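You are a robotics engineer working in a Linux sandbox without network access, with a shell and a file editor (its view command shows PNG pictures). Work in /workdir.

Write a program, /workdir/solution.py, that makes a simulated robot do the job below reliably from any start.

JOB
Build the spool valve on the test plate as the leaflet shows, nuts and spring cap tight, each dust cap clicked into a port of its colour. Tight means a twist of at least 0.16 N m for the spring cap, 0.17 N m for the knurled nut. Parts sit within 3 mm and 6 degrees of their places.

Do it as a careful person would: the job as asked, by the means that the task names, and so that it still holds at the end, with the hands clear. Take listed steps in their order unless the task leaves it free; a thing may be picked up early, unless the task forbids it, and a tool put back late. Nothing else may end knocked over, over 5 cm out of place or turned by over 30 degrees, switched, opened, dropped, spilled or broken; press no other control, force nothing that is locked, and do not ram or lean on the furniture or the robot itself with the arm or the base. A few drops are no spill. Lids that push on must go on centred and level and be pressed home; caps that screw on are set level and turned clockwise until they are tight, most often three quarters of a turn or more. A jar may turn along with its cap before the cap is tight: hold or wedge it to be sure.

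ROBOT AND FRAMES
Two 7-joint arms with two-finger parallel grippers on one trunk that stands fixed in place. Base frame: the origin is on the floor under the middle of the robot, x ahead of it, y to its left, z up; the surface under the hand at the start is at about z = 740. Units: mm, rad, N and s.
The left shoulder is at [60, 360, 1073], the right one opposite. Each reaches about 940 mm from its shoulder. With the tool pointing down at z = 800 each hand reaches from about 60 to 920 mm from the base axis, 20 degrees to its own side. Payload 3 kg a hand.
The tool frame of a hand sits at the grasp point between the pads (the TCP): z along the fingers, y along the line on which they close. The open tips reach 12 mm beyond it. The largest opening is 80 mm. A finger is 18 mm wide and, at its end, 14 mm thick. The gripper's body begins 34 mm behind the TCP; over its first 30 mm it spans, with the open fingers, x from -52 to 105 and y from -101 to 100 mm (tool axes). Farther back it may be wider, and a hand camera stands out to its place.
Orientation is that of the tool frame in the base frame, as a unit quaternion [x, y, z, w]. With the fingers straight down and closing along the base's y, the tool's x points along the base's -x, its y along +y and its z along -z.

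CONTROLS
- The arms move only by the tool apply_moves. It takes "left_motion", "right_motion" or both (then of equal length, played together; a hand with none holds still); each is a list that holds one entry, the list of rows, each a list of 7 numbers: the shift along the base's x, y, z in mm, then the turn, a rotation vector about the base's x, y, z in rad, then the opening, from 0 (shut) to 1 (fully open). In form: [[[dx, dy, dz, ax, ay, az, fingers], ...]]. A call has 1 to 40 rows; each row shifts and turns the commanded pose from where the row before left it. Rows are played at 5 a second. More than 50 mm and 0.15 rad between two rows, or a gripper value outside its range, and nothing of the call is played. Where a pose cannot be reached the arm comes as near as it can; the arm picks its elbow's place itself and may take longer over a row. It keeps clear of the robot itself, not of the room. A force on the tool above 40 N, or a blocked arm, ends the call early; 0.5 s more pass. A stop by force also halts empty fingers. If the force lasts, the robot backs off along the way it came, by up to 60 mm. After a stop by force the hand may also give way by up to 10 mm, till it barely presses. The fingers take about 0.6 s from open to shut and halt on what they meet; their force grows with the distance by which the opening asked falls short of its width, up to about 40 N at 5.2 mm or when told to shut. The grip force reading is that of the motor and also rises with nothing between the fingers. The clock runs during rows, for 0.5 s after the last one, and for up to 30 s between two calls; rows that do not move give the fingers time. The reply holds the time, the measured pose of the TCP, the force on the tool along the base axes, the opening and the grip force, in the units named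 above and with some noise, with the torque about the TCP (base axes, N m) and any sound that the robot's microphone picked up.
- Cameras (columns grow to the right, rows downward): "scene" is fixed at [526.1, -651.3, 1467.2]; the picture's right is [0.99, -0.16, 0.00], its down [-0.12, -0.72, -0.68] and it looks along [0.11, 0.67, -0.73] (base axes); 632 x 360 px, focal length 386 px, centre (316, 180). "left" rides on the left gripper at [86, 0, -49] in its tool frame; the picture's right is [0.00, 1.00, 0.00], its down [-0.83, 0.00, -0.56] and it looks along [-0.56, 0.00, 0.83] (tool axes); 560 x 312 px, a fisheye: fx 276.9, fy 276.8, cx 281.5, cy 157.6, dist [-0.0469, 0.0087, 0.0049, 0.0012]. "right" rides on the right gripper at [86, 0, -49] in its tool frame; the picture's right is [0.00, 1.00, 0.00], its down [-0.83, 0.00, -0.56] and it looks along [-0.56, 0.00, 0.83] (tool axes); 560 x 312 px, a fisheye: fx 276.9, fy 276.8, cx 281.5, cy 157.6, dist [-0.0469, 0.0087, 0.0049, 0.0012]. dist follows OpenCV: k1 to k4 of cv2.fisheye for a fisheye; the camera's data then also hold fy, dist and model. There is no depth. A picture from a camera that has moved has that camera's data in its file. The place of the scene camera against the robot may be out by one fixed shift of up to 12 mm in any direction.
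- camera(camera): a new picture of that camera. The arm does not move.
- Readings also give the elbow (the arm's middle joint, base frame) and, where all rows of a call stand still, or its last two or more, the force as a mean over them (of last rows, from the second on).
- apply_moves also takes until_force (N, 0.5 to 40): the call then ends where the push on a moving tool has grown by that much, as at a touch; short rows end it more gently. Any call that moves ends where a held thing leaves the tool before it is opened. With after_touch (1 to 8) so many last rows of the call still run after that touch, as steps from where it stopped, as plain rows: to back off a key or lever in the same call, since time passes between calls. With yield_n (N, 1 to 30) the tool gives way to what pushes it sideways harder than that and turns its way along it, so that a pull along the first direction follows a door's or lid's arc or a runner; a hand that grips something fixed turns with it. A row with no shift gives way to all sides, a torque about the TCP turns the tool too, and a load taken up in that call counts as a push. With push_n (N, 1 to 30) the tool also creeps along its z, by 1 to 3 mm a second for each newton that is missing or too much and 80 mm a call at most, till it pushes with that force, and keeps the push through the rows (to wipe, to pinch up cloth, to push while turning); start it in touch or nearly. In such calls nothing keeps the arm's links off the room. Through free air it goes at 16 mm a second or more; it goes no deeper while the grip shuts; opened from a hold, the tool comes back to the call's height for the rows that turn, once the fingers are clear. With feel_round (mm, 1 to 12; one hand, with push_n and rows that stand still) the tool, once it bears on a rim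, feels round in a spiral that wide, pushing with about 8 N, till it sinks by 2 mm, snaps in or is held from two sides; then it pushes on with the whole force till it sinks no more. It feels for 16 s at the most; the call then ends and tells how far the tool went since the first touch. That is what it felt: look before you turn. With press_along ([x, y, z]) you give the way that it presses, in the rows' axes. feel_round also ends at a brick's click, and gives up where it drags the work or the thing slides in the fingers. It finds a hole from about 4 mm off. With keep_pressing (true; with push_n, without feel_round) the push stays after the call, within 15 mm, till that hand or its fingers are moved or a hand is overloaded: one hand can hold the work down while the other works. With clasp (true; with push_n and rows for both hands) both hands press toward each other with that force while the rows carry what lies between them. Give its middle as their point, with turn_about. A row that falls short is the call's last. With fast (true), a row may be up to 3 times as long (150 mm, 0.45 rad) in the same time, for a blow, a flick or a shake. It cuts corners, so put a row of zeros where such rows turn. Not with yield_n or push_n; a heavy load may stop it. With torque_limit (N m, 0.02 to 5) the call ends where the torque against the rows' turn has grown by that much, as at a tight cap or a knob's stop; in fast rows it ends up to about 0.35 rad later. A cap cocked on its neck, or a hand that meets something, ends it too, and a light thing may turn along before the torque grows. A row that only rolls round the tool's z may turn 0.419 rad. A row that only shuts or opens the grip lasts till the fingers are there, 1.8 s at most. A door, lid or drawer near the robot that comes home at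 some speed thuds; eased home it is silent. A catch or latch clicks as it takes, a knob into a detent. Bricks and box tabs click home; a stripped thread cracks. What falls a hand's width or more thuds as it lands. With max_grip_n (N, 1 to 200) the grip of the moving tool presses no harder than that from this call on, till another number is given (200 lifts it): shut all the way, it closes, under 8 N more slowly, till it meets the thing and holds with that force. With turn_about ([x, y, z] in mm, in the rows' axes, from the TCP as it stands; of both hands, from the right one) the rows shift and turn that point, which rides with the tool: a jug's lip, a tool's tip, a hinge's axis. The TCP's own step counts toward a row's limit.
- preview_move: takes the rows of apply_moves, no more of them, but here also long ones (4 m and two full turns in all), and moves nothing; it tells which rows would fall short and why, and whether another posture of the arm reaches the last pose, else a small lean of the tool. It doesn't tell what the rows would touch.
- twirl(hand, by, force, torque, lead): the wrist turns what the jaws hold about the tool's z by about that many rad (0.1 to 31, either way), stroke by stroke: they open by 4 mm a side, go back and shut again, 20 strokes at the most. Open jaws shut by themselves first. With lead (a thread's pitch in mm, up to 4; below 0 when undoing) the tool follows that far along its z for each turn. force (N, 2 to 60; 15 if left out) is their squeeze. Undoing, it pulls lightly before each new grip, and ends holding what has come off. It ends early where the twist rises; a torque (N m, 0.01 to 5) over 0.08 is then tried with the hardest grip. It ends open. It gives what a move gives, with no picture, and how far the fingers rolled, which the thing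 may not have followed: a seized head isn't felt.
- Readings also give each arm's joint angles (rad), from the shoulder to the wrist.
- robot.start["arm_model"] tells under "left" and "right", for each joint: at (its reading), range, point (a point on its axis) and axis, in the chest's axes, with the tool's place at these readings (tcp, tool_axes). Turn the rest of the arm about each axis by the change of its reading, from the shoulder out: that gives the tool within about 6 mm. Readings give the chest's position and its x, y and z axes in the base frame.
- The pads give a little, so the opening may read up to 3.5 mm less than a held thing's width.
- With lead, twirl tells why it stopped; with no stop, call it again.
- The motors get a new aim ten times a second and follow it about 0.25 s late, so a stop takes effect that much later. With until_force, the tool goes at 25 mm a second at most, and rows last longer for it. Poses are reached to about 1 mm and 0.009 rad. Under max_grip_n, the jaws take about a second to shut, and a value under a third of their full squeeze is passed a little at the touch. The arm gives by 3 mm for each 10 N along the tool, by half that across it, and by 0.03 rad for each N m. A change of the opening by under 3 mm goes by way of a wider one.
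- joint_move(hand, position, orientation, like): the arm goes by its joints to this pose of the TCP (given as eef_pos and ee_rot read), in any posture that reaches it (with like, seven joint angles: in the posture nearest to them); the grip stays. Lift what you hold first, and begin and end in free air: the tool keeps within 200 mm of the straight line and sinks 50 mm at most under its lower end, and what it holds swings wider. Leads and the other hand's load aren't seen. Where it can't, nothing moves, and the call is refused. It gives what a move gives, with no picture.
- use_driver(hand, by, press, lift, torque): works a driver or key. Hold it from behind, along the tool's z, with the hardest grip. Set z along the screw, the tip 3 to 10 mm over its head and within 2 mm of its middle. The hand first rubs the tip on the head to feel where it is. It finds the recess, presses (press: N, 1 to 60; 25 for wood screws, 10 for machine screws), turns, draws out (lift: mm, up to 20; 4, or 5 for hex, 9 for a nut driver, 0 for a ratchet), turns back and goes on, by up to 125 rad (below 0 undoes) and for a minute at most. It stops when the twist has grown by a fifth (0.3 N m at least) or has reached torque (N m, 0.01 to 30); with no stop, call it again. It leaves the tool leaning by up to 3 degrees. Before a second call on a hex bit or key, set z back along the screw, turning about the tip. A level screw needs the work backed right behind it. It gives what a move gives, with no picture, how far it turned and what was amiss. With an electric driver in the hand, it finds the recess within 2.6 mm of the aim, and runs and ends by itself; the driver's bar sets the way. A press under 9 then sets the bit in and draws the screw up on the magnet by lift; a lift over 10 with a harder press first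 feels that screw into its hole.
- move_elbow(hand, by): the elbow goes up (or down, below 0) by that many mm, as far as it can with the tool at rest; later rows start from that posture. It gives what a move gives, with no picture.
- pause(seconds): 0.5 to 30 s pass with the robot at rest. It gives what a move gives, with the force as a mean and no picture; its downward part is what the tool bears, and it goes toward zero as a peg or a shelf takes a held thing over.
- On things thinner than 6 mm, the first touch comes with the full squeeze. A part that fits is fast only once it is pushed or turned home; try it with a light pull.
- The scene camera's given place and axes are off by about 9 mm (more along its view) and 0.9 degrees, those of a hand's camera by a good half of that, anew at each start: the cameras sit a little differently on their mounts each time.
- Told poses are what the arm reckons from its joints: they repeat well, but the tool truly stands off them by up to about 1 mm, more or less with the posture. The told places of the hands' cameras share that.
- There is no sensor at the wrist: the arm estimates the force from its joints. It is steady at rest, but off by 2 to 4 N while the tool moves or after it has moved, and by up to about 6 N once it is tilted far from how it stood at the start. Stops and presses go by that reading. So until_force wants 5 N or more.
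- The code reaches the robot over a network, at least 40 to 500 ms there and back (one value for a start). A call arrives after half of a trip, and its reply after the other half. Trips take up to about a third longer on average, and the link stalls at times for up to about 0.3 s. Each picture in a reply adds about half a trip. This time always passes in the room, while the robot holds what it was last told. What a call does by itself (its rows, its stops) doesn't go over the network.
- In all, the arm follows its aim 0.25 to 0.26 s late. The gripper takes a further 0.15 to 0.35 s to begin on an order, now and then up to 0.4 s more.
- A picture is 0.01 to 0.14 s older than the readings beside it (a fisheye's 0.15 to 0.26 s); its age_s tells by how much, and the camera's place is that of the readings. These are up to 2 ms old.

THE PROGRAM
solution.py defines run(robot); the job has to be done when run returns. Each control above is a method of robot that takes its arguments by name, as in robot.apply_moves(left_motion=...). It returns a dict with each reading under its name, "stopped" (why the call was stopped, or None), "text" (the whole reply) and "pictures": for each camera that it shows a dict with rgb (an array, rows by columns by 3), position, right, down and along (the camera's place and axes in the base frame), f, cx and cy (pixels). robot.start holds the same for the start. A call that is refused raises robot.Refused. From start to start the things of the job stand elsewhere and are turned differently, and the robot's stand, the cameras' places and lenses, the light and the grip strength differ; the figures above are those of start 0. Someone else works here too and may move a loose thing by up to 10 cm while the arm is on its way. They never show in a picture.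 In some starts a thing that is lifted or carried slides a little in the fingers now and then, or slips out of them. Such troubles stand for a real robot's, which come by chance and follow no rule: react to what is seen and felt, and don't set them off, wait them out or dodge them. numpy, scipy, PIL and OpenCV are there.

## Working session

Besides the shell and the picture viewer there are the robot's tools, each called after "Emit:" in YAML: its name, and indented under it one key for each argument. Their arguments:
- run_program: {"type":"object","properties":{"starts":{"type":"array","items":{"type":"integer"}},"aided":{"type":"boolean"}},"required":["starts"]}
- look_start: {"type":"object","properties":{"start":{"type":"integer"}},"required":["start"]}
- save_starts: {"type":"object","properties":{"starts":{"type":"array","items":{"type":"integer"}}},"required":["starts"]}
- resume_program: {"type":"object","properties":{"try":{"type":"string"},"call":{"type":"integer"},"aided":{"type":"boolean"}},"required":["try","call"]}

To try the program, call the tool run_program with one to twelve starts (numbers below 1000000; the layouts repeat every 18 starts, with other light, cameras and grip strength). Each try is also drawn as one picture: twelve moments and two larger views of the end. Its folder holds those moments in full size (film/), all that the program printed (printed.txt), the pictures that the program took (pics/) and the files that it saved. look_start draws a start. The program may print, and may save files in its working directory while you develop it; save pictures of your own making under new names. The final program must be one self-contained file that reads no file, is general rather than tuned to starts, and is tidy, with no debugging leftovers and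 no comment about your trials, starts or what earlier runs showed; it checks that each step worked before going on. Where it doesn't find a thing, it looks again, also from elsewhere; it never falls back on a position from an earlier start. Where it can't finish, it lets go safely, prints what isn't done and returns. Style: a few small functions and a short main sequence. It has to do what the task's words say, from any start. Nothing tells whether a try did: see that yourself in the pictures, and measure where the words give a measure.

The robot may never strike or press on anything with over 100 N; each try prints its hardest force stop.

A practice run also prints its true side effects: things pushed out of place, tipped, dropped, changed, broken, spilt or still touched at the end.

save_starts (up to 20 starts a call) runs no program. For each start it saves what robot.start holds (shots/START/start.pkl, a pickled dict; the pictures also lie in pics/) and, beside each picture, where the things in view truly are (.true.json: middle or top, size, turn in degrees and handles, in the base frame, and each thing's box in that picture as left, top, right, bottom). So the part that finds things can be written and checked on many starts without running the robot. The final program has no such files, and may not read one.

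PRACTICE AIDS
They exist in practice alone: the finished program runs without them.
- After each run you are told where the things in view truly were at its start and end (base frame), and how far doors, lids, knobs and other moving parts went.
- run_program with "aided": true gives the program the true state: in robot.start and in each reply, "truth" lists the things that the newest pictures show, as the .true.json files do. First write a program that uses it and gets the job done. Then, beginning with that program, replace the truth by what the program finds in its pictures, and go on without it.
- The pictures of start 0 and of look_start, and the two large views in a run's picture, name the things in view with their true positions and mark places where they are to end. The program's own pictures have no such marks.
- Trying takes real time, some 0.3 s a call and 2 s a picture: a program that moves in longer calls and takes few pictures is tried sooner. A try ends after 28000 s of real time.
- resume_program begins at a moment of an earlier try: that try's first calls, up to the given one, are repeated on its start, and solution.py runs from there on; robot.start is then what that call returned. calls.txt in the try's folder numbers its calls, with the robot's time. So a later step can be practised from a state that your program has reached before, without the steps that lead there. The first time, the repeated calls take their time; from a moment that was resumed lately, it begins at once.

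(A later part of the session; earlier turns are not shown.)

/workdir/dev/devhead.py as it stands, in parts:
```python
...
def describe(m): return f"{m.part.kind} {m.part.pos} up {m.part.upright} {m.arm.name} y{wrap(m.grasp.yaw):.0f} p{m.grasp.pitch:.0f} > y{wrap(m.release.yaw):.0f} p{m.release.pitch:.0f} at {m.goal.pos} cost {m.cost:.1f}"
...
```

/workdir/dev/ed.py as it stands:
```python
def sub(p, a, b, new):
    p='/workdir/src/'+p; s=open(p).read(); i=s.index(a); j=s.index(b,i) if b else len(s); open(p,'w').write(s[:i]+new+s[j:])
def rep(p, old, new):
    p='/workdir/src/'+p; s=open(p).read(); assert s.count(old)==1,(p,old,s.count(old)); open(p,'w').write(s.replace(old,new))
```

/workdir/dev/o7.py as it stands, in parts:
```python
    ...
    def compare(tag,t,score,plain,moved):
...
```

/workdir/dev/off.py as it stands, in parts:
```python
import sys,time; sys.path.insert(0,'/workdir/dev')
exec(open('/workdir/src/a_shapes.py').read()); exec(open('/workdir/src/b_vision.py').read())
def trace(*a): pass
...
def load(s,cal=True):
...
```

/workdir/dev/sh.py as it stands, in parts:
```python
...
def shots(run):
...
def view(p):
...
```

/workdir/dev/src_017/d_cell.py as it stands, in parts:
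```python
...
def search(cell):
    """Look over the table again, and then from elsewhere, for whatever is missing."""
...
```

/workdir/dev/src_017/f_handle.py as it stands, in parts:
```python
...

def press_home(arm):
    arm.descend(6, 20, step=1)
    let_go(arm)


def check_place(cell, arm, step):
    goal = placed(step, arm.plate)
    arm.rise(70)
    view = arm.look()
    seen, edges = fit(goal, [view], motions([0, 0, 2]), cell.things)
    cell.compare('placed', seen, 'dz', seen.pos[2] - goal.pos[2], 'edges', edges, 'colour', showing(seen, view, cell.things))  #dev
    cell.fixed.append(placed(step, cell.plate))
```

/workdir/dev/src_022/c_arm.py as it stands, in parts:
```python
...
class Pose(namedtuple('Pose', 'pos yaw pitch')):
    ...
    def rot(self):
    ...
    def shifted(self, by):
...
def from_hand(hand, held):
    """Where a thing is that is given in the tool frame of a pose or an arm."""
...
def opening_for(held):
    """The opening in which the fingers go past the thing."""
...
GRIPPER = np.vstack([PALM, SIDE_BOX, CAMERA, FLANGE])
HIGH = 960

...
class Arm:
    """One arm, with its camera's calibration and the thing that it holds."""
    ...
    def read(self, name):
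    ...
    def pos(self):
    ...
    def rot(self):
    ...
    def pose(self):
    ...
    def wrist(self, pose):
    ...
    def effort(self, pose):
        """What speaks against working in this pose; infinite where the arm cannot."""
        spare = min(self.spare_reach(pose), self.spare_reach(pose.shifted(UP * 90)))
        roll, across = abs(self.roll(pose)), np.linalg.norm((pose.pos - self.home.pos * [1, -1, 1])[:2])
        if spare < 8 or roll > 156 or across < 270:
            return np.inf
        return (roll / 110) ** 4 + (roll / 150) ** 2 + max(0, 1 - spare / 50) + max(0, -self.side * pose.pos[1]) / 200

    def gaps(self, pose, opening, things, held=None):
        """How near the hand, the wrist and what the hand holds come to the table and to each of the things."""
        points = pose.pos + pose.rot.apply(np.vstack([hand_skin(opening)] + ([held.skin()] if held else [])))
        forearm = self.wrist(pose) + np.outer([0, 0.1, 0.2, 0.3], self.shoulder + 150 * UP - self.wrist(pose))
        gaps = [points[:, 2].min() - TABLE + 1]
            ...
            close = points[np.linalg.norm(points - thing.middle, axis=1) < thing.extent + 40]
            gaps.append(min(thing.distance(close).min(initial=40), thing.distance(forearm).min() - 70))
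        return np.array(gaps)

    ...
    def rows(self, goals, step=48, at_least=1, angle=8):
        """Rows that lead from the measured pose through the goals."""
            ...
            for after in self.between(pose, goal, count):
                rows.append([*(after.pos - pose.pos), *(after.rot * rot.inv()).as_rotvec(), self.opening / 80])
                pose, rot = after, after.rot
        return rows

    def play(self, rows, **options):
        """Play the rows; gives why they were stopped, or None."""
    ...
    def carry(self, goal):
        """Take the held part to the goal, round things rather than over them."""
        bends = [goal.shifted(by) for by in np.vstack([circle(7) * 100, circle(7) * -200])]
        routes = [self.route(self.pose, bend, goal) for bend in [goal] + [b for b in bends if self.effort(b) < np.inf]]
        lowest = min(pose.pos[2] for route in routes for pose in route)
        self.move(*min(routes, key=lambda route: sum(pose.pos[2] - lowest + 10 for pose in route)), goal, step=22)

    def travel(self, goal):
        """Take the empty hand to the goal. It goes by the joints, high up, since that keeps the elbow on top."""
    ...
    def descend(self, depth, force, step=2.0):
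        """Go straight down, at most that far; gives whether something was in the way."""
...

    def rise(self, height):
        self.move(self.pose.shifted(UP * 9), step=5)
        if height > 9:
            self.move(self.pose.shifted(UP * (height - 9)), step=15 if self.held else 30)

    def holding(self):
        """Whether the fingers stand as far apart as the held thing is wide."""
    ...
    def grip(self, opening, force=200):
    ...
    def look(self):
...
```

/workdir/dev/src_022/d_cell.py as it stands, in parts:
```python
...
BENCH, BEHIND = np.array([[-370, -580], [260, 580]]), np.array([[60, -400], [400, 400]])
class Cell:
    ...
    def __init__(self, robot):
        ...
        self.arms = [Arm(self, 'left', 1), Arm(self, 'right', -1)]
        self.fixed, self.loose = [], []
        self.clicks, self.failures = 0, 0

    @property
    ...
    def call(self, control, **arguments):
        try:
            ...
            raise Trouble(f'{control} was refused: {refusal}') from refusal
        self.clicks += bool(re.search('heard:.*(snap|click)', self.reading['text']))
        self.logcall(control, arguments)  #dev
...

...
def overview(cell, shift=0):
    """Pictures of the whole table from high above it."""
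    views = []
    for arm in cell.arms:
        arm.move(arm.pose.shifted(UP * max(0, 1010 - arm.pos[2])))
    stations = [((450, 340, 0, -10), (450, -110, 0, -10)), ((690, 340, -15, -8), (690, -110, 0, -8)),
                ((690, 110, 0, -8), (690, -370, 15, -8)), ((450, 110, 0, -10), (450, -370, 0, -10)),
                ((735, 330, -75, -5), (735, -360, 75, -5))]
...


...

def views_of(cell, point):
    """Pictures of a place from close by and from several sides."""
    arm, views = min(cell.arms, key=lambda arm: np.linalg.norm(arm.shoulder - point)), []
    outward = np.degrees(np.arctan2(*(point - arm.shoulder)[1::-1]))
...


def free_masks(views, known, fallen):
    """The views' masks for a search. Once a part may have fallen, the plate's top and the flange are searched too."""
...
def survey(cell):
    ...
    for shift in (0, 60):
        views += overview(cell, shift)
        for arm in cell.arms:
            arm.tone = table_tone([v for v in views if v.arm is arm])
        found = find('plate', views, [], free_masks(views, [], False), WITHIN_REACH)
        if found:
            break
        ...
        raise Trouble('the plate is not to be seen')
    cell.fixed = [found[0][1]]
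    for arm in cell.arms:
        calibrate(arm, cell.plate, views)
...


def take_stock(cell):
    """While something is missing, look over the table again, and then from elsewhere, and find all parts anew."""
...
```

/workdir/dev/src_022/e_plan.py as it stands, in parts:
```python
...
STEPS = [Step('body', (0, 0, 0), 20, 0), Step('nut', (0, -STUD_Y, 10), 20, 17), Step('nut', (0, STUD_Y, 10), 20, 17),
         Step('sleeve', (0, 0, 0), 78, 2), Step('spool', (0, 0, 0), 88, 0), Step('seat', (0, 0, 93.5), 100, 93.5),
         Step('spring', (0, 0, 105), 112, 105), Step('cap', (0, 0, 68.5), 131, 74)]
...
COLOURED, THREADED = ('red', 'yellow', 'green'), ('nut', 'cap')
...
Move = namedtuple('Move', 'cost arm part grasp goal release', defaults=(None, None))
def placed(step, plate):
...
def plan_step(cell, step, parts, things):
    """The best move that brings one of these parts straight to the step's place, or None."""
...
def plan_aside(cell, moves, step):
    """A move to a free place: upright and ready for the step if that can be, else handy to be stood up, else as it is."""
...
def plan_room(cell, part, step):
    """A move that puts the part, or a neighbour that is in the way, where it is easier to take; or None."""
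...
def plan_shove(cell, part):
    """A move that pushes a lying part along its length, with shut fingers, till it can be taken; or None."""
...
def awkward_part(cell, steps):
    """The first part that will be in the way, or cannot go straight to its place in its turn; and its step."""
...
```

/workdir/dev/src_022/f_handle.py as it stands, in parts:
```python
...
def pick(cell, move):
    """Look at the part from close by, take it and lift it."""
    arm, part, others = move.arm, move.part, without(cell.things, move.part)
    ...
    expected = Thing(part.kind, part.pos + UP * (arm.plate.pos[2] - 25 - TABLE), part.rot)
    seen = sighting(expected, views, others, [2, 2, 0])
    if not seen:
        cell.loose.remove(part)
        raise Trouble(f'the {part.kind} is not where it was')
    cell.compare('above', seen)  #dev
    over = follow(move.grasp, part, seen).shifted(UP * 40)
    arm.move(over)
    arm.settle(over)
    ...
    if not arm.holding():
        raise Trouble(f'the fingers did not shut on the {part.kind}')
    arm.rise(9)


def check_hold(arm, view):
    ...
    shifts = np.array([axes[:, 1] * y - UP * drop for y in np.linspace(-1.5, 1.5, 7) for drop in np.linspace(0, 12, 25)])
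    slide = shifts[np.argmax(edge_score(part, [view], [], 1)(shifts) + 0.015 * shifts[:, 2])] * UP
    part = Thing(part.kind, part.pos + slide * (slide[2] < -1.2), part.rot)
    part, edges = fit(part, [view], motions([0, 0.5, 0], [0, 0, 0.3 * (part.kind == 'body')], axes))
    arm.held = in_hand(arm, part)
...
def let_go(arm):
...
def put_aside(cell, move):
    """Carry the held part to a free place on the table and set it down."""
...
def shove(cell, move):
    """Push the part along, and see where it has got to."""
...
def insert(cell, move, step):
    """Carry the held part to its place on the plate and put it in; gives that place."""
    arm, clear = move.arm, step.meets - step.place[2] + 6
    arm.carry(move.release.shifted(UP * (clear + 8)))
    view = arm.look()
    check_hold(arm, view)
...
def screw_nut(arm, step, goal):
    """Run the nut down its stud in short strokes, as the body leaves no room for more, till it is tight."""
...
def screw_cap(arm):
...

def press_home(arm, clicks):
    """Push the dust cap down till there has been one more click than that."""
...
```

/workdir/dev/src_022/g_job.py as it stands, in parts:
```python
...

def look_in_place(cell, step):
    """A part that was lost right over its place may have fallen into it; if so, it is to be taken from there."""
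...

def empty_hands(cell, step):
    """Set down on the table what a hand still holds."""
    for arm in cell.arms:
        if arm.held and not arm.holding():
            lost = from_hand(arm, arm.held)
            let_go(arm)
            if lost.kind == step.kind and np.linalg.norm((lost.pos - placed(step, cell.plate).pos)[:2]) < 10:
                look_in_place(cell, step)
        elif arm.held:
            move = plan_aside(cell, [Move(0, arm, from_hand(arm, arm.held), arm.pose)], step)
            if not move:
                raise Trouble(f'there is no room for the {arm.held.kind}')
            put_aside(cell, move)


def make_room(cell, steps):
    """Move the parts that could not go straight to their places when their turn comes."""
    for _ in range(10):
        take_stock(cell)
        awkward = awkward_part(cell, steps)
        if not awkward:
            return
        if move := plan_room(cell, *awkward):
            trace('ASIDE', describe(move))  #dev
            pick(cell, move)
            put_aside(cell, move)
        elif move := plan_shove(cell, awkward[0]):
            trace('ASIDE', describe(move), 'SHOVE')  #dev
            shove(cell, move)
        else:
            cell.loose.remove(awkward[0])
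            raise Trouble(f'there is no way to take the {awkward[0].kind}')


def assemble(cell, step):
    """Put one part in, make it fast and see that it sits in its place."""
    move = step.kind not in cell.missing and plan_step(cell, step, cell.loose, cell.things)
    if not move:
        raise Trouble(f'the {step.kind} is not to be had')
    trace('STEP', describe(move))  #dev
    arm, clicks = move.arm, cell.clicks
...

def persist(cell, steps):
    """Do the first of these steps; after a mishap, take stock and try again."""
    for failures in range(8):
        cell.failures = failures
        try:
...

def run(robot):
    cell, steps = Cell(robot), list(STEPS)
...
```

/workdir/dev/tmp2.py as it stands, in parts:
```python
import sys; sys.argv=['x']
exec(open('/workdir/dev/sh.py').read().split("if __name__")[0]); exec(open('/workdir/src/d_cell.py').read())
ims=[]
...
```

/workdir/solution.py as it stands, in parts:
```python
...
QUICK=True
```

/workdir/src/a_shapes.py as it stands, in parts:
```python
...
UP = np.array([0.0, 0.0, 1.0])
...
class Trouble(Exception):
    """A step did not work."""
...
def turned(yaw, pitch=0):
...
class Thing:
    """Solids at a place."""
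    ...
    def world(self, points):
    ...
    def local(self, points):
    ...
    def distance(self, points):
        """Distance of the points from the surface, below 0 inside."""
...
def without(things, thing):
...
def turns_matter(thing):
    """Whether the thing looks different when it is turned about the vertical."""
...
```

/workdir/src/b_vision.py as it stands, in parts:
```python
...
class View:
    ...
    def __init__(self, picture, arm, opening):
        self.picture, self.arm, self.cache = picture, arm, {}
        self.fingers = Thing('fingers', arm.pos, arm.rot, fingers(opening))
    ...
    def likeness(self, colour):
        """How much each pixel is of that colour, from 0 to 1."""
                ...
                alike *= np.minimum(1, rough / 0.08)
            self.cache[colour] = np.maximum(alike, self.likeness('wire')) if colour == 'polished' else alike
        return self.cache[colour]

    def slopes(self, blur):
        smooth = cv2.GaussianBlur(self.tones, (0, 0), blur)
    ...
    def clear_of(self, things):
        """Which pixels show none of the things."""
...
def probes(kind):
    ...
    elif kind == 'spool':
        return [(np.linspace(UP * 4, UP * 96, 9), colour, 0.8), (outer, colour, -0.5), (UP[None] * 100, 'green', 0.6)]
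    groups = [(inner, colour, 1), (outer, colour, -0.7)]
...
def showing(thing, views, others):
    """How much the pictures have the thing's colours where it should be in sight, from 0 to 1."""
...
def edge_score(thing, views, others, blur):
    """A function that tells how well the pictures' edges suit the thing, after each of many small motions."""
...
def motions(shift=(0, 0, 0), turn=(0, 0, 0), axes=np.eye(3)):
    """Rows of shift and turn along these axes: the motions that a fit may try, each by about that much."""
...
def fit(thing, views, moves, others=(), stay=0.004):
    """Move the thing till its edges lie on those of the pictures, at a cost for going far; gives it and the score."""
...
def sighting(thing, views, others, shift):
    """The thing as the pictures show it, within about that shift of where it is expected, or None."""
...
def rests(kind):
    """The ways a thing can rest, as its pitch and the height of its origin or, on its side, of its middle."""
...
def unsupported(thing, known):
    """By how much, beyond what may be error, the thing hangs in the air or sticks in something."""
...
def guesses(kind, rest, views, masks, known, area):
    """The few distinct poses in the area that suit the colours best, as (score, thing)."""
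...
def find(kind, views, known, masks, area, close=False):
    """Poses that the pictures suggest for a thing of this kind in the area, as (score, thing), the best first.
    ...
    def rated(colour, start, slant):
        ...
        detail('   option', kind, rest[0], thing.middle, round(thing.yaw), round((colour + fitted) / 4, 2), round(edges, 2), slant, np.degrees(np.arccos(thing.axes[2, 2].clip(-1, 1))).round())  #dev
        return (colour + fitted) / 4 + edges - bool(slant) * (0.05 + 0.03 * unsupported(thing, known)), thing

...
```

View /workdir/dev/sh.png

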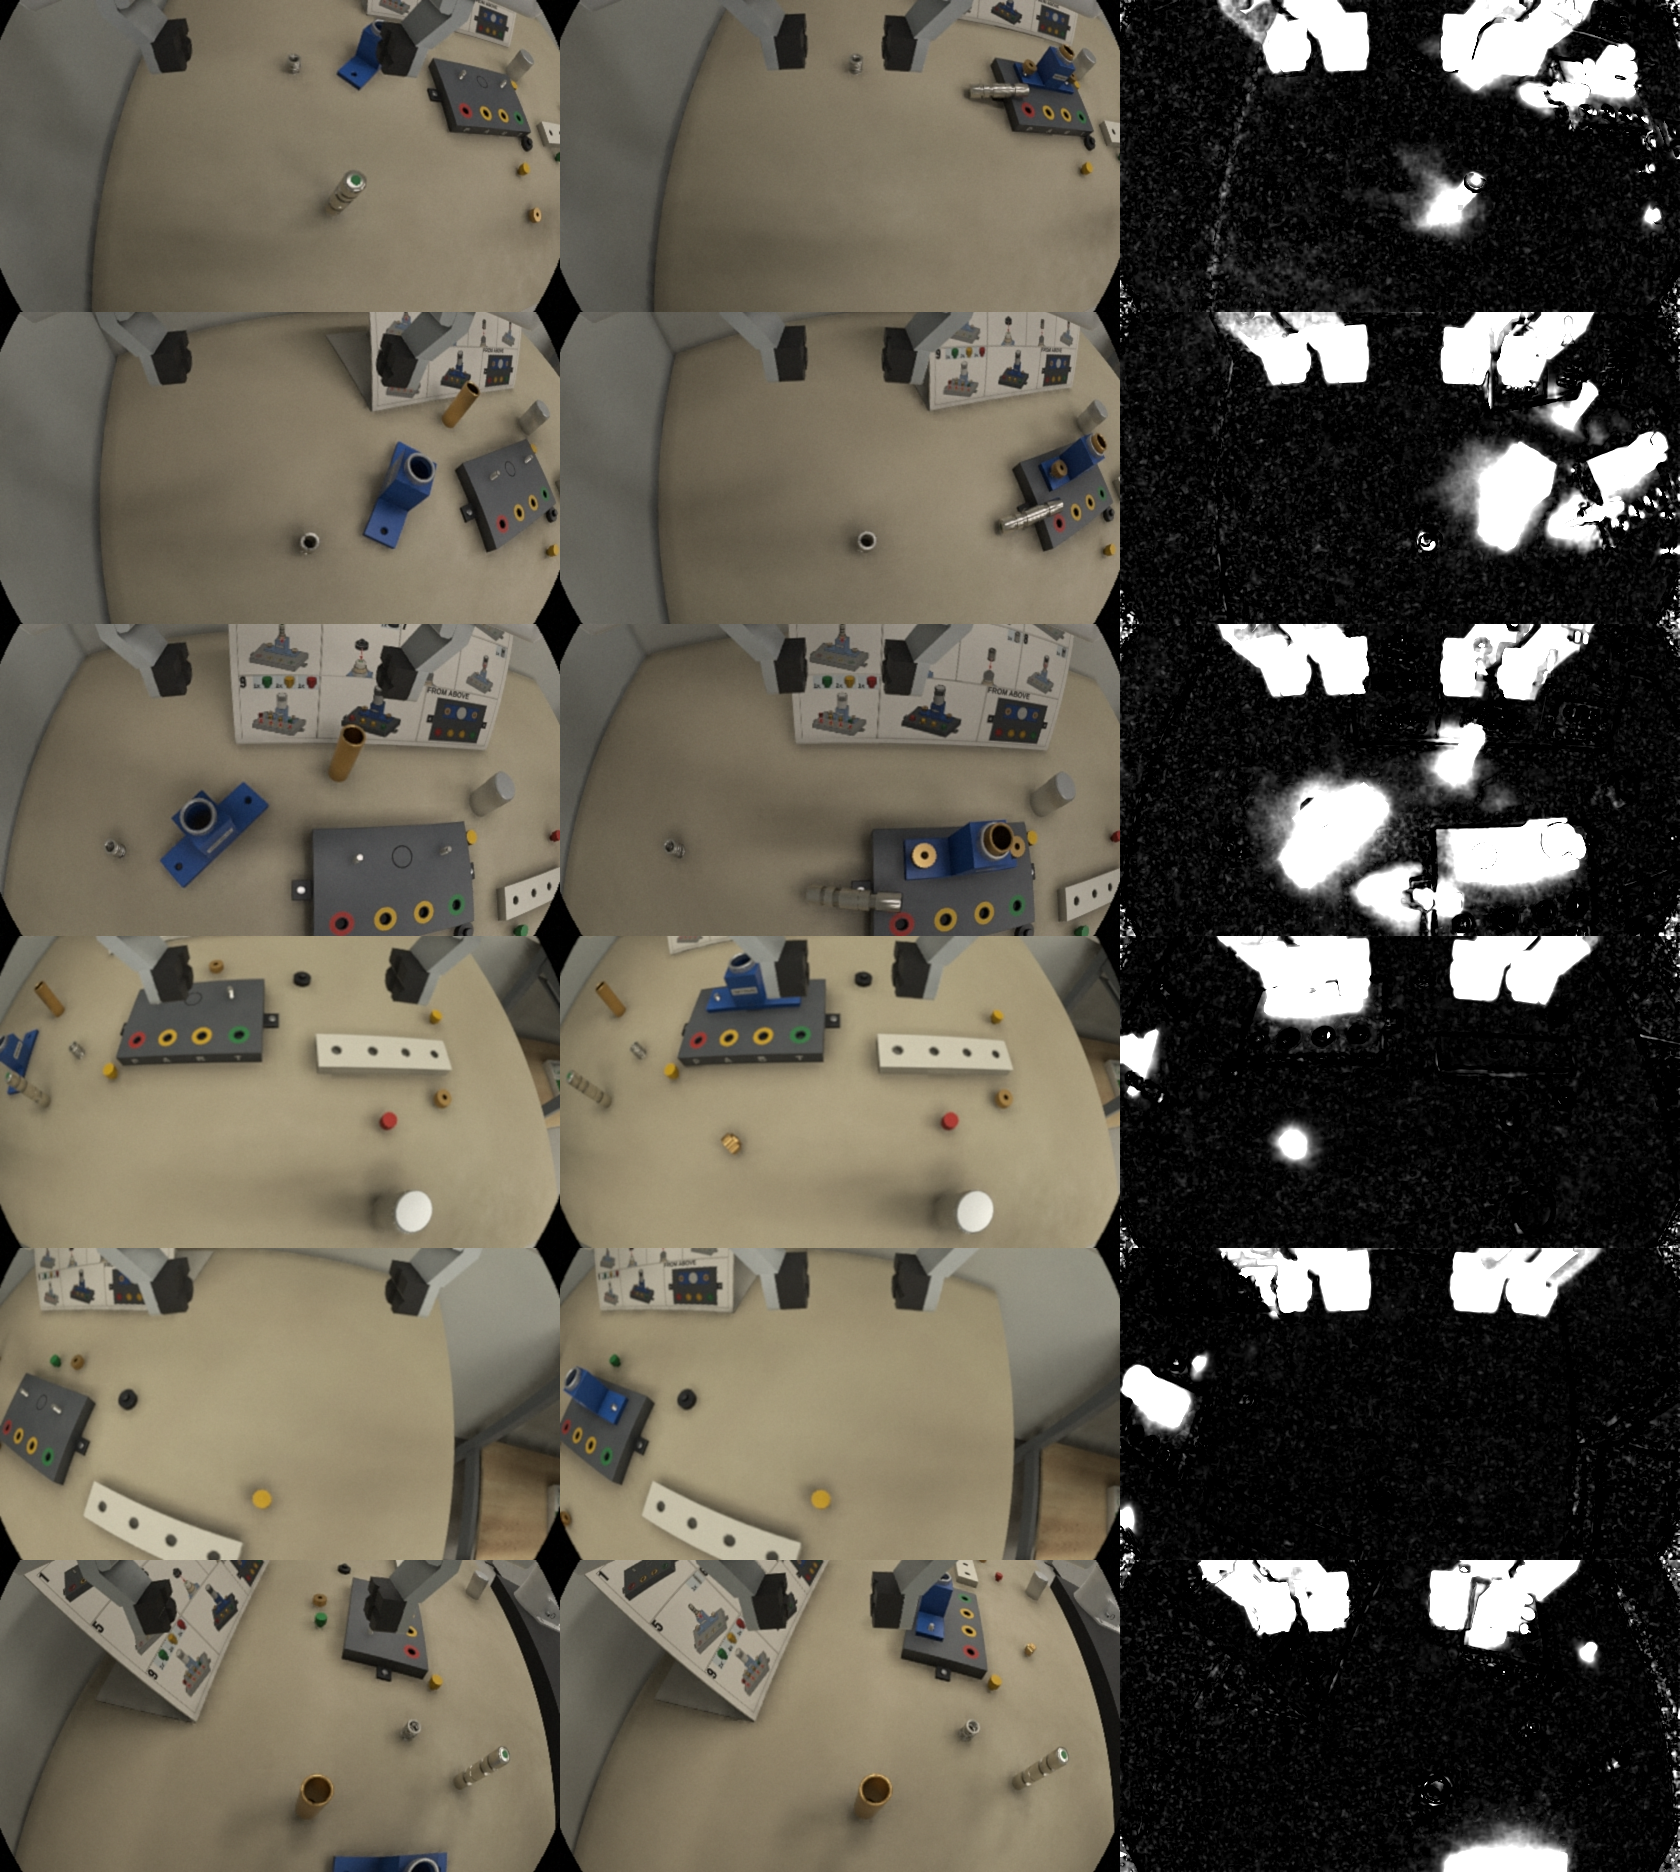

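```bash
cd /workdir; export OMP_NUM_THREADS=1; cat > dev/o9.py <<'E'
# sighting at the place: present / absent / displaced
import sys,re,collections
exec(open('/workdir/dev/sh.py').read().split("if __name__")[0])
for f in ('d_cell','e_plan'): exec(open(f'/workdir/src/{f}.py').read())
def job(d):
    run=d.split('/')[-1]; S=shots(run); out=[]
    L=[(int(m[1]),m[2]) for l in open(d+'/log.txt') if (m:=re.search(r'\[(\d+)\] placed (\w+)',l))]
    for k,(n,kind) in enumerate(L):
        v=view(S[n]); plate=Thing('plate',S[n]['plate'][0],turned(S[n]['plate'][1]))
        built=[t for t in v.things]
        me=min([t for t in built if t.kind==kind],key=lambda t:np.linalg.norm(t.pos-placed(STEPS[k],plate).pos))
        def test(tag,step,by,others):
            p=placed(step,plate); p=Thing(p.kind,p.pos+by,p.rot)
            s,e=fit(p,[v],motions([1,1,2],[0,0,2*turns_matter(p)]),others)
            out.append((step.kind,tag,e,showing(s,[v],others),np.linalg.norm(s.pos-p.pos)))
        if not(kind=='nut' and run[:3]!='018'):
            test('there',STEPS[k],0,without(built,me))
            test('high',STEPS[k],-UP*12,without(built,me)) if kind in('body','cap') else None
        if k<11: test('absent',STEPS[k+1],0,built)
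    return out
from multiprocessing import Pool
A=collections.defaultdict(list)
with Pool(2) as P:
    for R in P.imap(job,sorted(glob.glob('/workdir/runs/018*')+glob.glob('/workdir/runs/02[12]*'))):
        for r in R: A[r[:2]].append(r[2:])
for k in sorted(A):
    a=np.array(A[k]); q=lambda x:np.percentile(x,[0,10,50,90,100])
    print(f'{k[0]:7}{k[1]:7}',len(a),'edges',q(a[:,0]),'colour',q(a[:,1]),'moved',q(a[:,2])[[2,4]])
E
python3 dev/o9.py
```

```text
body   high    23 edges [0.29 0.34 0.43 0.54 0.56] colour [0.25 0.31 0.42 0.66 0.82] moved [1.64 9.49]
body   there   23 edges [0.5  0.52 0.56 0.58 0.59] colour [0.4  0.5  0.57 0.82 0.88] moved [1.15 1.76]
cap    absent  11 edges [0.23 0.24 0.24 0.27 0.29] colour [0.   0.01 0.03 0.11 0.11] moved [3.69 5.21]
cap    high    11 edges [0.21 0.29 0.36 0.5  0.52] colour [0.52 0.64 0.84 0.91 0.94] moved [ 4.08 10.1 ]
cap    there   11 edges [0.43 0.45 0.51 0.53 0.54] colour [0.64 0.79 0.9  0.93 0.94] moved [0.73 1.27]
green  absent  9 edges [0.41 0.5  0.53 0.56 0.57] colour [0.   0.   0.26 0.29 0.32] moved [5.51 8.46]
green  there   8 edges [0.47 0.47 0.49 0.57 0.62] colour [0.51 0.55 0.67 0.79 0.88] moved [0.5  0.66]
nut    absent  42 edges [0.   0.   0.   0.26 0.28] colour [0. 0. 0. 0. 0.] moved [0.   4.18]
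nut    there   18 edges [0.64 0.66 0.69 0.74 0.75] colour [0.01 0.45 0.62 0.74 0.8 ] moved [0.34 0.82]
red    absent  11 edges [0.   0.6  0.62 0.64 0.64] colour [0.   0.19 0.28 0.33 0.33] moved [4.46 5.13]
red    there   11 edges [0.54 0.55 0.57 0.6  0.6 ] colour [0.6  0.75 0.9  0.97 0.97] moved [0.36 1.8 ]
seat   absent  13 edges [0.38 0.39 0.42 0.44 0.46] colour [0.   0.   0.   0.   0.01] moved [ 2.24 10.88]
seat   there   11 edges [0.49 0.51 0.54 0.61 0.61] colour [0.71 0.75 0.91 0.97 0.97] moved [0.92 1.98]
sleeve absent  18 edges [0.48 0.49 0.51 0.54 0.54] colour [0. 0. 0. 0. 0.] moved [5.14 6.48]
sleeve there   15 edges [0.6  0.62 0.64 0.67 0.67] colour [0.14 0.21 0.32 0.54 0.55] moved [1.18 2.03]
spool  absent  15 edges [0.53 0.57 0.64 0.66 0.67] colour [0. 0. 0. 0. 0.] moved [ 8.52 10.7 ]
spool  there   13 edges [0.44 0.46 0.55 0.59 0.6 ] colour [0.42 0.42 0.43 0.43 0.43] moved [1.24 2.41]
spring absent  11 edges [0.11 0.16 0.22 0.32 0.35] colour [0.01 0.01 0.07 0.16 0.34] moved [ 3.29 10.11]
spring there   11 edges [0.43 0.45 0.51 0.56 0.58] colour [0.77 0.78 0.82 0.93 0.93] moved [1.37 2.43]
yellow absent  21 edges [0.55 0.56 0.58 0.64 0.64] colour [0.   0.   0.19 0.28 0.28] moved [3.82 9.71]
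yellow there   19 edges [0.51 0.56 0.62 0.68 0.69] colour [0.44 0.47 0.63 0.99 0.99] moved [0.54 1.8 ]
```

```bash
cd /workdir; export OMP_NUM_THREADS=1; cat > dev/fk.py <<'E'
import pickle,numpy as np
from scipy.spatial.transform import Rotation as Rot
M=pickle.load(open('/workdir/shots/0/start.pkl','rb'))['arm_model']
def fk(h,q):
    m=M[h]; P=np.array(m['point']+[m['tcp']],float); A=np.array(m['axis'],float)
    for i in range(7):
        R=Rot.from_rotvec(A[i]*(q[i]-m['at'][i])); P[i+1:]=R.apply(P[i+1:]-P[i])+P[i]; A[i+1:]=R.apply(A[i+1:]) if i<6 else A[i+1:]
    return P+[0,0,1073],A
if __name__=='__main__':
    np.set_printoptions(precision=2,suppress=True)
    P,A=fk('right',[-0.67,1.41,1.05,2.23,-2.13,0.45,0.54]); print(P,A)
    c=np.array([356,-233,808]); d=c-P[4]; print(np.linalg.norm(d), d@A[4], d@A[5], d@np.cross(A[4],A[5]))
E
python3 dev/fk.py
```

```text
[[  60.   -360.   1073.  ]
 [  60.   -360.   1073.  ]
 [ 304.54 -553.73 1123.59]
 [ 354.05 -501.67 1083.05]
 [ 435.34 -174.22  881.91]
 [ 435.34 -174.22  881.91]
 [ 423.98  -41.67  843.19]
 [ 439.33   17.18  763.82]] [[ 0.    0.    1.  ]
 [ 0.62  0.78  0.  ]
 [ 0.77 -0.61  0.16]
 [ 0.2   0.48  0.86]
 [ 0.    0.87 -0.49]
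 [-0.94 -0.17 -0.31]
 [ 0.15  0.59 -0.79]]
123.34189622023142 -15.504215260303116 106.9270511220773 -59.5009591319061
```

```bash
cd /workdir; export OMP_NUM_THREADS=1; python3 - <<'E'
exec(open('/workdir/dev/ed.py').read())
# --- vision: changes since the first look
rep('b_vision.py',"self.picture, self.arm, self.cache = picture, arm, {}","self.picture, self.arm, self.cache, self.novel = picture, arm, {}, 1")
rep('b_vision.py',"""            self.cache[colour] = np.maximum(alike, self.likeness('wire')) if colour == 'polished' else alike
""","""            alike *= 1 if colour == 'table' else self.novel
            self.cache[colour] = np.maximum(alike, self.likeness('wire')) if colour == 'polished' else alike
""")
rep('b_vision.py',"""    def slopes(self, blur):""","""    def compare(self, first, parts):
        \"\"\"From now on, see parts only where these were or where the first picture from here was different.\"\"\"
        new, old, window = cv2.blur(self.tones, (3, 3)), cv2.blur(first.tones, (3, 3)), np.ones((5, 5))
        new -= np.median(new - old, axis=(0, 1))
        change = np.maximum(new - cv2.dilate(old, window), cv2.erode(old, window) - new) / np.float32([0.15, 0.05, 0.05])
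        self.novel = np.clip(cv2.dilate(change.max(2), window) + ~self.clear_of(parts), 0.1, 1)

    def slopes(self, blur):""")
# --- arm
rep('c_arm.py',"HIGH = 960","HIGH = 990")
rep('c_arm.py',"""        if spare < 8 or roll > 156 or across < 270:
""","""        reach = (self.wrist(pose) - self.shoulder) * [1, 1, 0]
        outward = np.degrees(np.arcsin(pose.rot.apply(UP) @ reach / np.linalg.norm(reach)))
        if spare < 8 or roll > 156 or across < 270 or outward > (np.linalg.norm(reach) - 150) / 8:
""")
rep('c_arm.py',"thing.distance(forearm).min() - 70","thing.distance(forearm).min() - 95")
rep('c_arm.py',"""                rows.append([*(after.pos - pose.pos), *(after.rot * rot.inv()).as_rotvec(), self.opening / 80])
""","""                row = np.r_[after.pos - pose.pos, (after.rot * rot.inv()).as_rotvec()]
                cuts = int(np.linalg.norm(row[3:]) // 0.149) + 1
                rows += [[*row / cuts, self.opening / 80]] * cuts
""")
rep('c_arm.py',"""round things rather than over them.\"\"\"
""","""round things rather than over them.\"\"\"
        if not self.lift():
            raise Trouble(f'the {self.held.kind} does not come along')
""")
rep('c_arm.py',"""    def rise(self, height):
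        self.move(self.pose.shifted(UP * 9), step=5)
        if height > 9:
            self.move(self.pose.shifted(UP * (height - 9)), step=15 if self.held else 30)
""","""    def lift(self):
        \"\"\"Pull lightly at the held part; gives whether it comes along.\"\"\"
        return self.holding() and not self.play([[0, 0, 3, 0, 0, 0, 0]] * 3, until_force=15) and self.holding()

    def rise(self, height):
        self.move(self.pose.shifted(UP * 9), step=5)
        self.move(self.pose.shifted(UP * (height - 9)), step=30)
""")
# --- cell
rep('d_cell.py',"""        self.fixed, self.loose = [], []
        self.clicks, self.failures = 0, 0
""","""        self.fixed, self.loose, self.first_views = [], [], []
        self.clicked, self.failures = False, 0
""")
rep('d_cell.py',"self.clicks += bool(","self.clicked |= bool(")
rep('d_cell.py',"""    for arm in cell.arms:
        arm.move(arm.pose.shifted(UP * max(0, 1010 - arm.pos[2])))
""","""    for arm in cell.arms:
        arm.opening = 80
        arm.move(arm.pose.shifted(UP * max(0, 1010 - arm.pos[2])))
""")
rep('d_cell.py',"""def views_of(cell, point):
    \"\"\"Pictures of a place from close by and from several sides.\"\"\"
    arm, views = min(cell.arms,""","""def views_of(cell, point, arm=None):
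    \"\"\"Pictures of a place from close by and from several sides.\"\"\"
    arm, views = arm or min(cell.arms,""")
rep('d_cell.py',"""    cell.fixed = [found[0][1]]
""","""    cell.fixed, cell.first_views = [found[0][1]], list(views)
""")
rep('d_cell.py',"""            views += overview(cell, shift)
            cell.loose.clear()
""","""            views += overview(cell, shift)
            for view, first in zip(views, cell.first_views):
                view.compare(first, earlier)
            cell.loose.clear()
""")
# --- handling
rep('f_handle.py',"""Look at the part from close by, take it and lift it.""","""Look at the part from close by and take hold of it.""")
rep('f_handle.py',"""    seen = sighting(expected, views, others, [2, 2, 0])
    if not seen:
""","""    seen = sighting(expected, views, others, [2, 2, 0])
    if not seen:
        views = views_of(cell, part.middle, arm)
        seen = sighting(expected, views, others, [2, 2, 0])
        arm.travel(move.grasp.shifted(UP * 80))
    if not seen:
""")
rep('f_handle.py',"""        raise Trouble(f'the fingers did not shut on the {part.kind}')
    arm.rise(9)
""","""        raise Trouble(f'the fingers did not shut on the {part.kind}')
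""")
rep('f_handle.py',"edge_score(part, [view], [], 1)","edge_score(part, [view], arm.cell.things, 1)")
rep('f_handle.py',"(part.kind == 'body')], axes))","(part.kind == 'body')], axes), arm.cell.things)")
rep('f_handle.py',"""    arm.carry(move.release.shifted(UP * (clear + 8)))
""","""    past_body = cell.plate.rot.apply([0, 0.55 * step.place[1], 0]) * (step.kind == 'nut')
    cell.clicked = False
    arm.carry(move.release.shifted(UP * (clear + 8) + past_body))
""")
sub('f_handle.py',"def press_home(",None,'''def press_home(arm):
    """Push the dust cap down till it has clicked."""
    for force in (20, 30):
        arm.descend(6, force, step=1)
        if arm.cell.clicked:
            return let_go(arm)
    raise Trouble(f'the {arm.held.kind} dust cap does not click in')


def make_fast(arm, step, goal):
    if step.kind == 'nut':
        screw_nut(arm, step, goal)
    elif step.kind == 'cap':
        screw_cap(arm)
    elif step.kind in COLOURED:
        press_home(arm)
    else:
        let_go(arm)
    arm.rise(70)


def in_place(cell, step, views, height):
    """The step's part, if the pictures show it at its place with its foot no higher than that; else None."""
    plate = views[0].arm.plate
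    seen = sighting(Thing(step.kind, plate.world([*step.place[:2], height]), plate.rot), views, cell.things, [1, 1, 2])
    if QUICK and step.kind == 'nut': height = 17  #dev
    if seen:
        x, y, z = plate.local(seen.pos) - step.place
        if np.hypot(x, y) < 3 and -5 < z < height - step.place[2] + 3.5:
            return seen
    return None


def confirm(cell, arm, step):
    """See the part at its place, from where the hand is or else from all round."""
    part, height = placed(step, cell.plate), step.place[2]
    if not in_place(cell, step, [arm.look()], height) and not in_place(cell, step, views_of(cell, part.middle), height):
        raise Trouble(f'the {step.kind} does not sit in its place')
''')
sub('g_job.py',"def look_in_place(","def run(",'''def empty_hands(cell, step):
    """Set down on the table what a hand still holds; what is fast stays where it is."""
    for arm in cell.arms:
        if arm.held and not arm.lift():
            let_go(arm)
        elif arm.held:
            move = plan_aside(cell, [Move(0, arm, from_hand(arm, arm.held), arm.pose)], step)
            if not move:
                raise Trouble(f'there is no room for the {arm.held.kind}')
            put_aside(cell, move)


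def make_room(cell, steps):
    """Move the parts that could not go straight to their places when their turn comes."""
    for _ in range(10):
        awkward = awkward_part(cell, steps)
        if not awkward:
            return
        if move := plan_room(cell, *awkward):
            trace('ASIDE', describe(move))  #dev
            pick(cell, move)
            put_aside(cell, move)
        elif move := plan_shove(cell, awkward[0]):
            trace('ASIDE', describe(move), 'SHOVE')  #dev
            shove(cell, move)
        else:
            cell.loose.remove(awkward[0])
            raise Trouble(f'there is no way to take the {awkward[0].kind}')
        take_stock(cell)


def assemble(cell, step):
    """Put one part in, make it fast and see that it sits in its place."""
    move = step.kind not in cell.missing and plan_step(cell, step, cell.loose, cell.things)
    if not move:
        raise Trouble(f'the {step.kind} is not to be had')
    trace('STEP', describe(move))  #dev
    pick(cell, move)
    make_fast(move.arm, step, insert(cell, move, step))
    confirm(cell, move.arm, step)


def finish_in_place(cell, step):
    """After a mishap the part may already be in its place: if so, make it fast there. Gives whether it was."""
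    goal = placed(step, cell.plate)
    there = [part for part in cell.loose if part.kind == step.kind and goal.distance(part.middle) < 0]
    part = (there or step.kind in cell.missing) and in_place(cell, step, views_of(cell, goal.middle), step.lands)
    if not part:
        return False
    trace('INPLACE', part.kind, part.pos)  #dev
    cell.loose = [other for other in cell.loose if other not in there]
    if step.kind in THREADED + COLOURED:
        move = plan_step(cell, step, [part], cell.things)
        if not move:
            raise Trouble(f'there is no way to take the {step.kind}')
        cell.loose.append(part)
        pick(cell, move._replace(grasp=move.release.shifted(part.pos - goal.pos)))
        make_fast(move.arm, step, from_hand(move.arm, move.arm.held))
        confirm(cell, move.arm, step)
    return True


def persist(cell, steps):
    """Do the first of these steps; after a mishap, take stock and try again."""
    for failures in range(10):
        cell.failures = failures
        try:
            if failures or steps == STEPS:
                empty_hands(cell, steps[0])
                take_stock(cell)
                if finish_in_place(cell, steps[0]):
                    return
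                make_room(cell, steps)
            return assemble(cell, steps[0])
        except Trouble as trouble:
            print(f'Mishap: {trouble}.')
            trace('TROUBLE', trouble)  #dev
            for arm in cell.arms: arm.look()  #dev
    raise Trouble(f'the {steps[0].kind} could not be put in')


''')
rep('g_job.py',"""            persist(cell, steps)
            steps.pop(0)
""","""            persist(cell, steps)
            cell.fixed.append(placed(steps.pop(0), cell.plate))
            cell.compare('placed', cell.fixed[-1])  #dev
""")
E
grep -n "def screw_nut" -A8 src/f_handle.py
```

```text
150:def screw_nut(arm, step, goal):
151-    """Run the nut down its stud in short strokes, as the body leaves no room for more, till it is tight."""
152-    middle = nut_pose(step, arm.plate)._replace(pos=goal.pos + UP * KINDS['nut'].grip)
153-    first, last = np.clip([STROKE, -STROKE], -172 - arm.roll(middle), 172 - arm.roll(middle))
154-    half, opening = np.radians(first - last) / 2, opening_for(arm.held)
155-    loose = opening / 80
156-    stroke = [[0] * 7] + [[0] * 5 + [-half, 0]] * 2 + [[0] * 6 + [loose]] + [[0] * 5 + [half, loose]] * 2
157-    twist = min(0.33, 0.0095 * float(arm.read('finger_force')))
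158-    arm.play([[0] * 5 + [np.radians(wrap(middle.yaw + last - arm.pose.yaw)) / 6, 0]] * 6)
```

```bash
cd /workdir; export OMP_NUM_THREADS=1; python3 - <<'E'
exec(open('/workdir/dev/ed.py').read())
sub('g_job.py',"    there = [part for part in cell.loose","    if step.kind in THREADED + COLOURED:",'''    there = [part for part in cell.loose if part.kind == step.kind and goal.distance(part.middle) < 6]
    cell.loose = [part for part in cell.loose if part not in there]
    part = step.kind in cell.missing and in_place(cell, step, views_of(cell, goal.middle), step.lands)
    if not part:
        cell.loose += there
        return False
    trace('INPLACE', part.kind, part.pos)  #dev
''')
rep('g_job.py',"from_hand(move.arm, move.arm.held))\n        confirm","placed(step, move.arm.plate))\n        confirm")
E
cat > dev/x3.py <<'E'
import os
DROP = dict(left=None, done=Counter(), rng=np.random.default_rng(os.getpid()))
CHANCE = dict(body=0.35, nut=0.3, sleeve=0.5, spool=0.8, seat=0.4, spring=0.6, cap=0.7, red=0.25, yellow=0.25, green=0.25)
_play, _assemble = Arm.play, assemble
def play(self, rows, **options):
    if self.held and DROP['left'] is not None and self.opening == 0 and 'max_grip_n' not in options:
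        if 'until_force' in options and rows[0][2] < 0: DROP['left'] = int(DROP['rng'].integers(0, 2))
        if len(rows) > DROP['left']:
            rows = [list(r) for r in rows[:DROP['left'] + 2]]
            for r in rows[-2:]: r[6] = opening_for(self.held) / 80
            DROP['left'] = None
            _play(self, rows); self.cell.call('pause', seconds=1.0); self.grip(0); trace('DROPPED', self.held.kind, from_hand(self, self.held).pos)
            return 'dropped'
        DROP['left'] -= len(rows)
    return _play(self, rows, **options)
def assemble(cell, step):
    DROP['left'] = None
    if DROP['done'][step] == 0 and DROP['rng'].random() < CHANCE[step.kind]: DROP['left'] = int(DROP['rng'].integers(7, 42))
    DROP['done'][step] += 1
    try: return _assemble(cell, step)
    finally: DROP['left'] = None
Arm.play = play
E
cat > dev/tmp.py <<'E'
import sys; sys.argv=['x']
exec(open('/workdir/dev/sh.py').read().split("if __name__")[0]); exec(open('/workdir/src/d_cell.py').read())
for run,a,b,k in (('022_start2',89,99,100),('018_start6',46,56,66)):
    S=shots(run); V=[view(S[i]) for i in range(a,b)]
    T=[t for s in S[a:b] for t in s['truth'] if 'spool' in t['name']][0]; print(run,T)
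    TH=view(S[k]).things
    for i,v in enumerate(V):
        f=min(S[:10],key=lambda s:np.linalg.norm(s['tcp']-S[a+i]['tcp'])); f['tone']=v.arm.tone; v.compare(view(f),[t for t in TH if t.kind in('seat','spring')])
    known=[t for t in TH if t.kind not in ('spool','seat','spring')] 
    m=free_masks(V,known,True)
    for rest in rests('spool'):
        print(rest,[(round(float(s),2),*t.middle.round().tolist(),round(t.yaw)) for s,t in guesses('spool',rest,V,m,known,known[0].pos[:2]+BENCH)][:3])
    for s,t in find('spool',V,known,m,known[0].pos[:2]+BENCH)[:5]: print('  F',round(s,2),t.middle,round(t.yaw),np.degrees(np.arccos(t.axes[2,2])).round())
E
python3 dev/tmp.py; python3 dev/o7.py 0 1
```

```text
022_start2 {'name': 'passed spool', 'centre': [611.0, 96.0, 767.0], 'size': [22.0, 22.0, 100.0], 'yaw': 151.0, 'tilt': 109, 'foot_top_z': [736.0, 798.0]}
(0, 0) [(0.29, 656.0, 326.0, 790.0, 107), (0.27, 602.0, 69.0, 815.0, -152), (0.25, 613.0, 127.0, 790.0, -116)]
(90, np.float64(11.0)) [(0.48, 685.0, -13.0, 777.0, -90), (0.34, 608.0, 98.0, 751.0, 80), (0.28, 607.0, 98.0, 751.0, -94)]
(180, np.float64(99.0)) [(0.26, 655.0, 327.0, 790.0, -77), (0.25, 603.0, 80.0, 790.0, -147), (0.24, 612.0, 117.0, 790.0, -6)]
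(70, np.float64(27.5)) [(0.38, 681.0, -24.0, 793.0, -95), (0.36, 613.0, 88.0, 777.0, -90), (0.21, 618.0, 77.0, 774.0, 109)]
(110, np.float64(27.5)) [(0.46, 680.0, 13.0, 793.0, -84), (0.36, 612.0, 95.0, 774.0, 90), (0.22, 614.0, 122.0, 768.0, -100)]
  F 0.49 [610.92  95.12 766.7 ] 84 108.0
  F 0.47 [610.8   96.17 751.  ] 86 90.0
018_start6 {'name': 'passed spool', 'centre': [640.0, 286.0, 751.0], 'size': [22.0, 22.0, 100.0], 'yaw': -154.0, 'tilt': 90, 'foot_top_z': [736.0, 767.0]}
(0, 0) [(0.25, 650.0, 269.0, 790.0, -41), (0.25, 497.0, -23.0, 790.0, -43), (0.25, 650.0, 269.0, 790.0, 175)]
(90, np.float64(11.0)) [(0.4, 640.0, 283.0, 751.0, -64), (0.35, 649.0, 246.0, 751.0, 117), (0.29, 611.0, 324.0, 751.0, -64)]
(180, np.float64(99.0)) [(0.26, 494.0, -18.0, 790.0, -146), (0.22, 650.0, 269.0, 790.0, 41), (0.22, 646.0, 265.0, 790.0, 118)]
(70, np.float64(27.5)) [(0.31, 637.0, 286.0, 768.0, -66), (0.25, 634.0, 306.0, 768.0, 113), (0.22, 504.0, 7.0, 768.0, 72)]
(110, np.float64(27.5)) [(0.28, 642.0, 280.0, 768.0, -74), (0.25, 501.0, -42.0, 768.0, 107), (0.25, 627.0, 314.0, 768.0, -80)]
  F 0.59 [711.48  -3.81 776.66] -77 90.0
  F 0.49 [639.01 286.96 751.  ] -64 90.0
(12, 0) ['nut up True plain False score 0.92 err 1']  [] 38s
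(13, 0) ['yellow up False plain False score 0.99 err 1']  [] 36s
leaflet  min score, margin place, margin rest [0.93 0.93 0.93] max err 6.2
holder   min score, margin place, margin rest [0.92 0.33 0.92] max err 1.3
body     min score, margin place, margin rest [0.85 0.34 0.04] max err 1.6
sleeve   min score, margin place, margin rest [0.77 0.44 0.04] max err 1.7
red      min score, margin place, margin rest [0.86 0.86 0.13] max err 1.3
green    min score, margin place, margin rest [0.99 0.99 0.16] max err 1.4
yellow   min score, margin place, margin rest [0.86 0.86 0.  ] max err 1.2
cap      min score, margin place, margin rest [0.68 0.29 0.04] max err 1.6
spool    min score, margin place, margin rest [0.83 0.48 0.17] max err 1.8
nut      min score, margin place, margin rest [0.84 0.84 0.04] max err 1.7
seat     min score, margin place, margin rest [0.93 0.93 0.12] max err 2.7
spring   min score, margin place, margin rest [0.61 0.61 0.07] max err 3.5
```

```bash
cd /workdir; export OMP_NUM_THREADS=1; python3 - <<'E'
exec(open('/workdir/dev/ed.py').read())
rep('b_vision.py',"        return [(np.linspace(UP * 4, UP * 96, 9), colour, 0.8), (outer, colour, -0.5), (UP[None] * 100, 'green', 0.6)]","""        inner = np.array([[0, y, z] for y in (-8, 0, 8) for z in (4, 27, 50, 73, 96)])
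        return [(inner, colour, 0.9), (outer, colour, -0.5), (UP[None] * 100, 'green', 0.6)]""")
rep('b_vision.py',"bool(slant) * (0.05 + 0.03 * unsupported(thing, known))","0.05 * bool(slant) - 0.03 * unsupported(thing, known)")
E
python3 dev/tmp.py
```

```text
022_start2 {'name': 'passed spool', 'centre': [611.0, 96.0, 767.0], 'size': [22.0, 22.0, 100.0], 'yaw': 151.0, 'tilt': 109, 'foot_top_z': [736.0, 798.0]}
(0, 0) [(0.29, 652.0, 322.0, 790.0, 137), (0.23, 613.0, 127.0, 790.0, -113), (0.23, 604.0, 67.0, 815.0, -139)]
(90, np.float64(11.0)) [(0.27, 619.0, 109.0, 751.0, 104), (0.26, 619.0, 109.0, 751.0, 104), (0.19, 637.0, 41.0, 785.0, -45)]
(180, np.float64(99.0)) [(0.31, 652.0, 323.0, 790.0, -56), (0.3, 612.0, 118.0, 790.0, 178), (0.22, 604.0, 77.0, 790.0, -176)]
(70, np.float64(27.5)) [(0.33, 611.0, 78.0, 774.0, -94), (0.27, 629.0, 24.0, 801.0, -61), (0.2, 606.0, 93.0, 768.0, 88)]
(110, np.float64(27.5)) [(0.36, 613.0, 98.0, 768.0, 86), (0.28, 614.0, 38.0, 793.0, 94), (0.27, 612.0, 41.0, 793.0, 98)]
  F 0.5 [610.91  95.12 766.7 ] 84 108.0
  F 0.49 [611.07  97.48 766.09] -97 69.0
  F 0.49 [610.86  97.53 766.04] -98 70.0
018_start6 {'name': 'passed spool', 'centre': [640.0, 286.0, 751.0], 'size': [22.0, 22.0, 100.0], 'yaw': -154.0, 'tilt': 90, 'foot_top_z': [736.0, 767.0]}
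(0, 0) [(0.29, 636.0, 286.0, 790.0, -166), (0.27, 493.0, -25.0, 790.0, -4), (0.25, 637.0, 287.0, 790.0, -35)]
(90, np.float64(11.0)) [(0.48, 640.0, 283.0, 751.0, -63), (0.48, 641.0, 282.0, 751.0, 116), (0.39, 652.0, 261.0, 751.0, 116)]
(180, np.float64(99.0)) [(0.31, 636.0, 287.0, 790.0, -152), (0.26, 496.0, -24.0, 790.0, 79), (0.24, 637.0, 288.0, 790.0, 167)]
(70, np.float64(27.5)) [(0.3, 639.0, 274.0, 768.0, -71), (0.25, 629.0, 278.0, 768.0, 121), (0.22, 687.0, 22.0, 801.0, -179)]
(110, np.float64(27.5)) [(0.28, 649.0, 283.0, 768.0, -75), (0.27, 650.0, 249.0, 768.0, 110), (0.24, 612.0, 321.0, 768.0, -53)]
  F 0.52 [639.01 286.97 751.  ] -64 90.0
  F 0.49 [642.33 280.46 751.  ] -64 90.0
```

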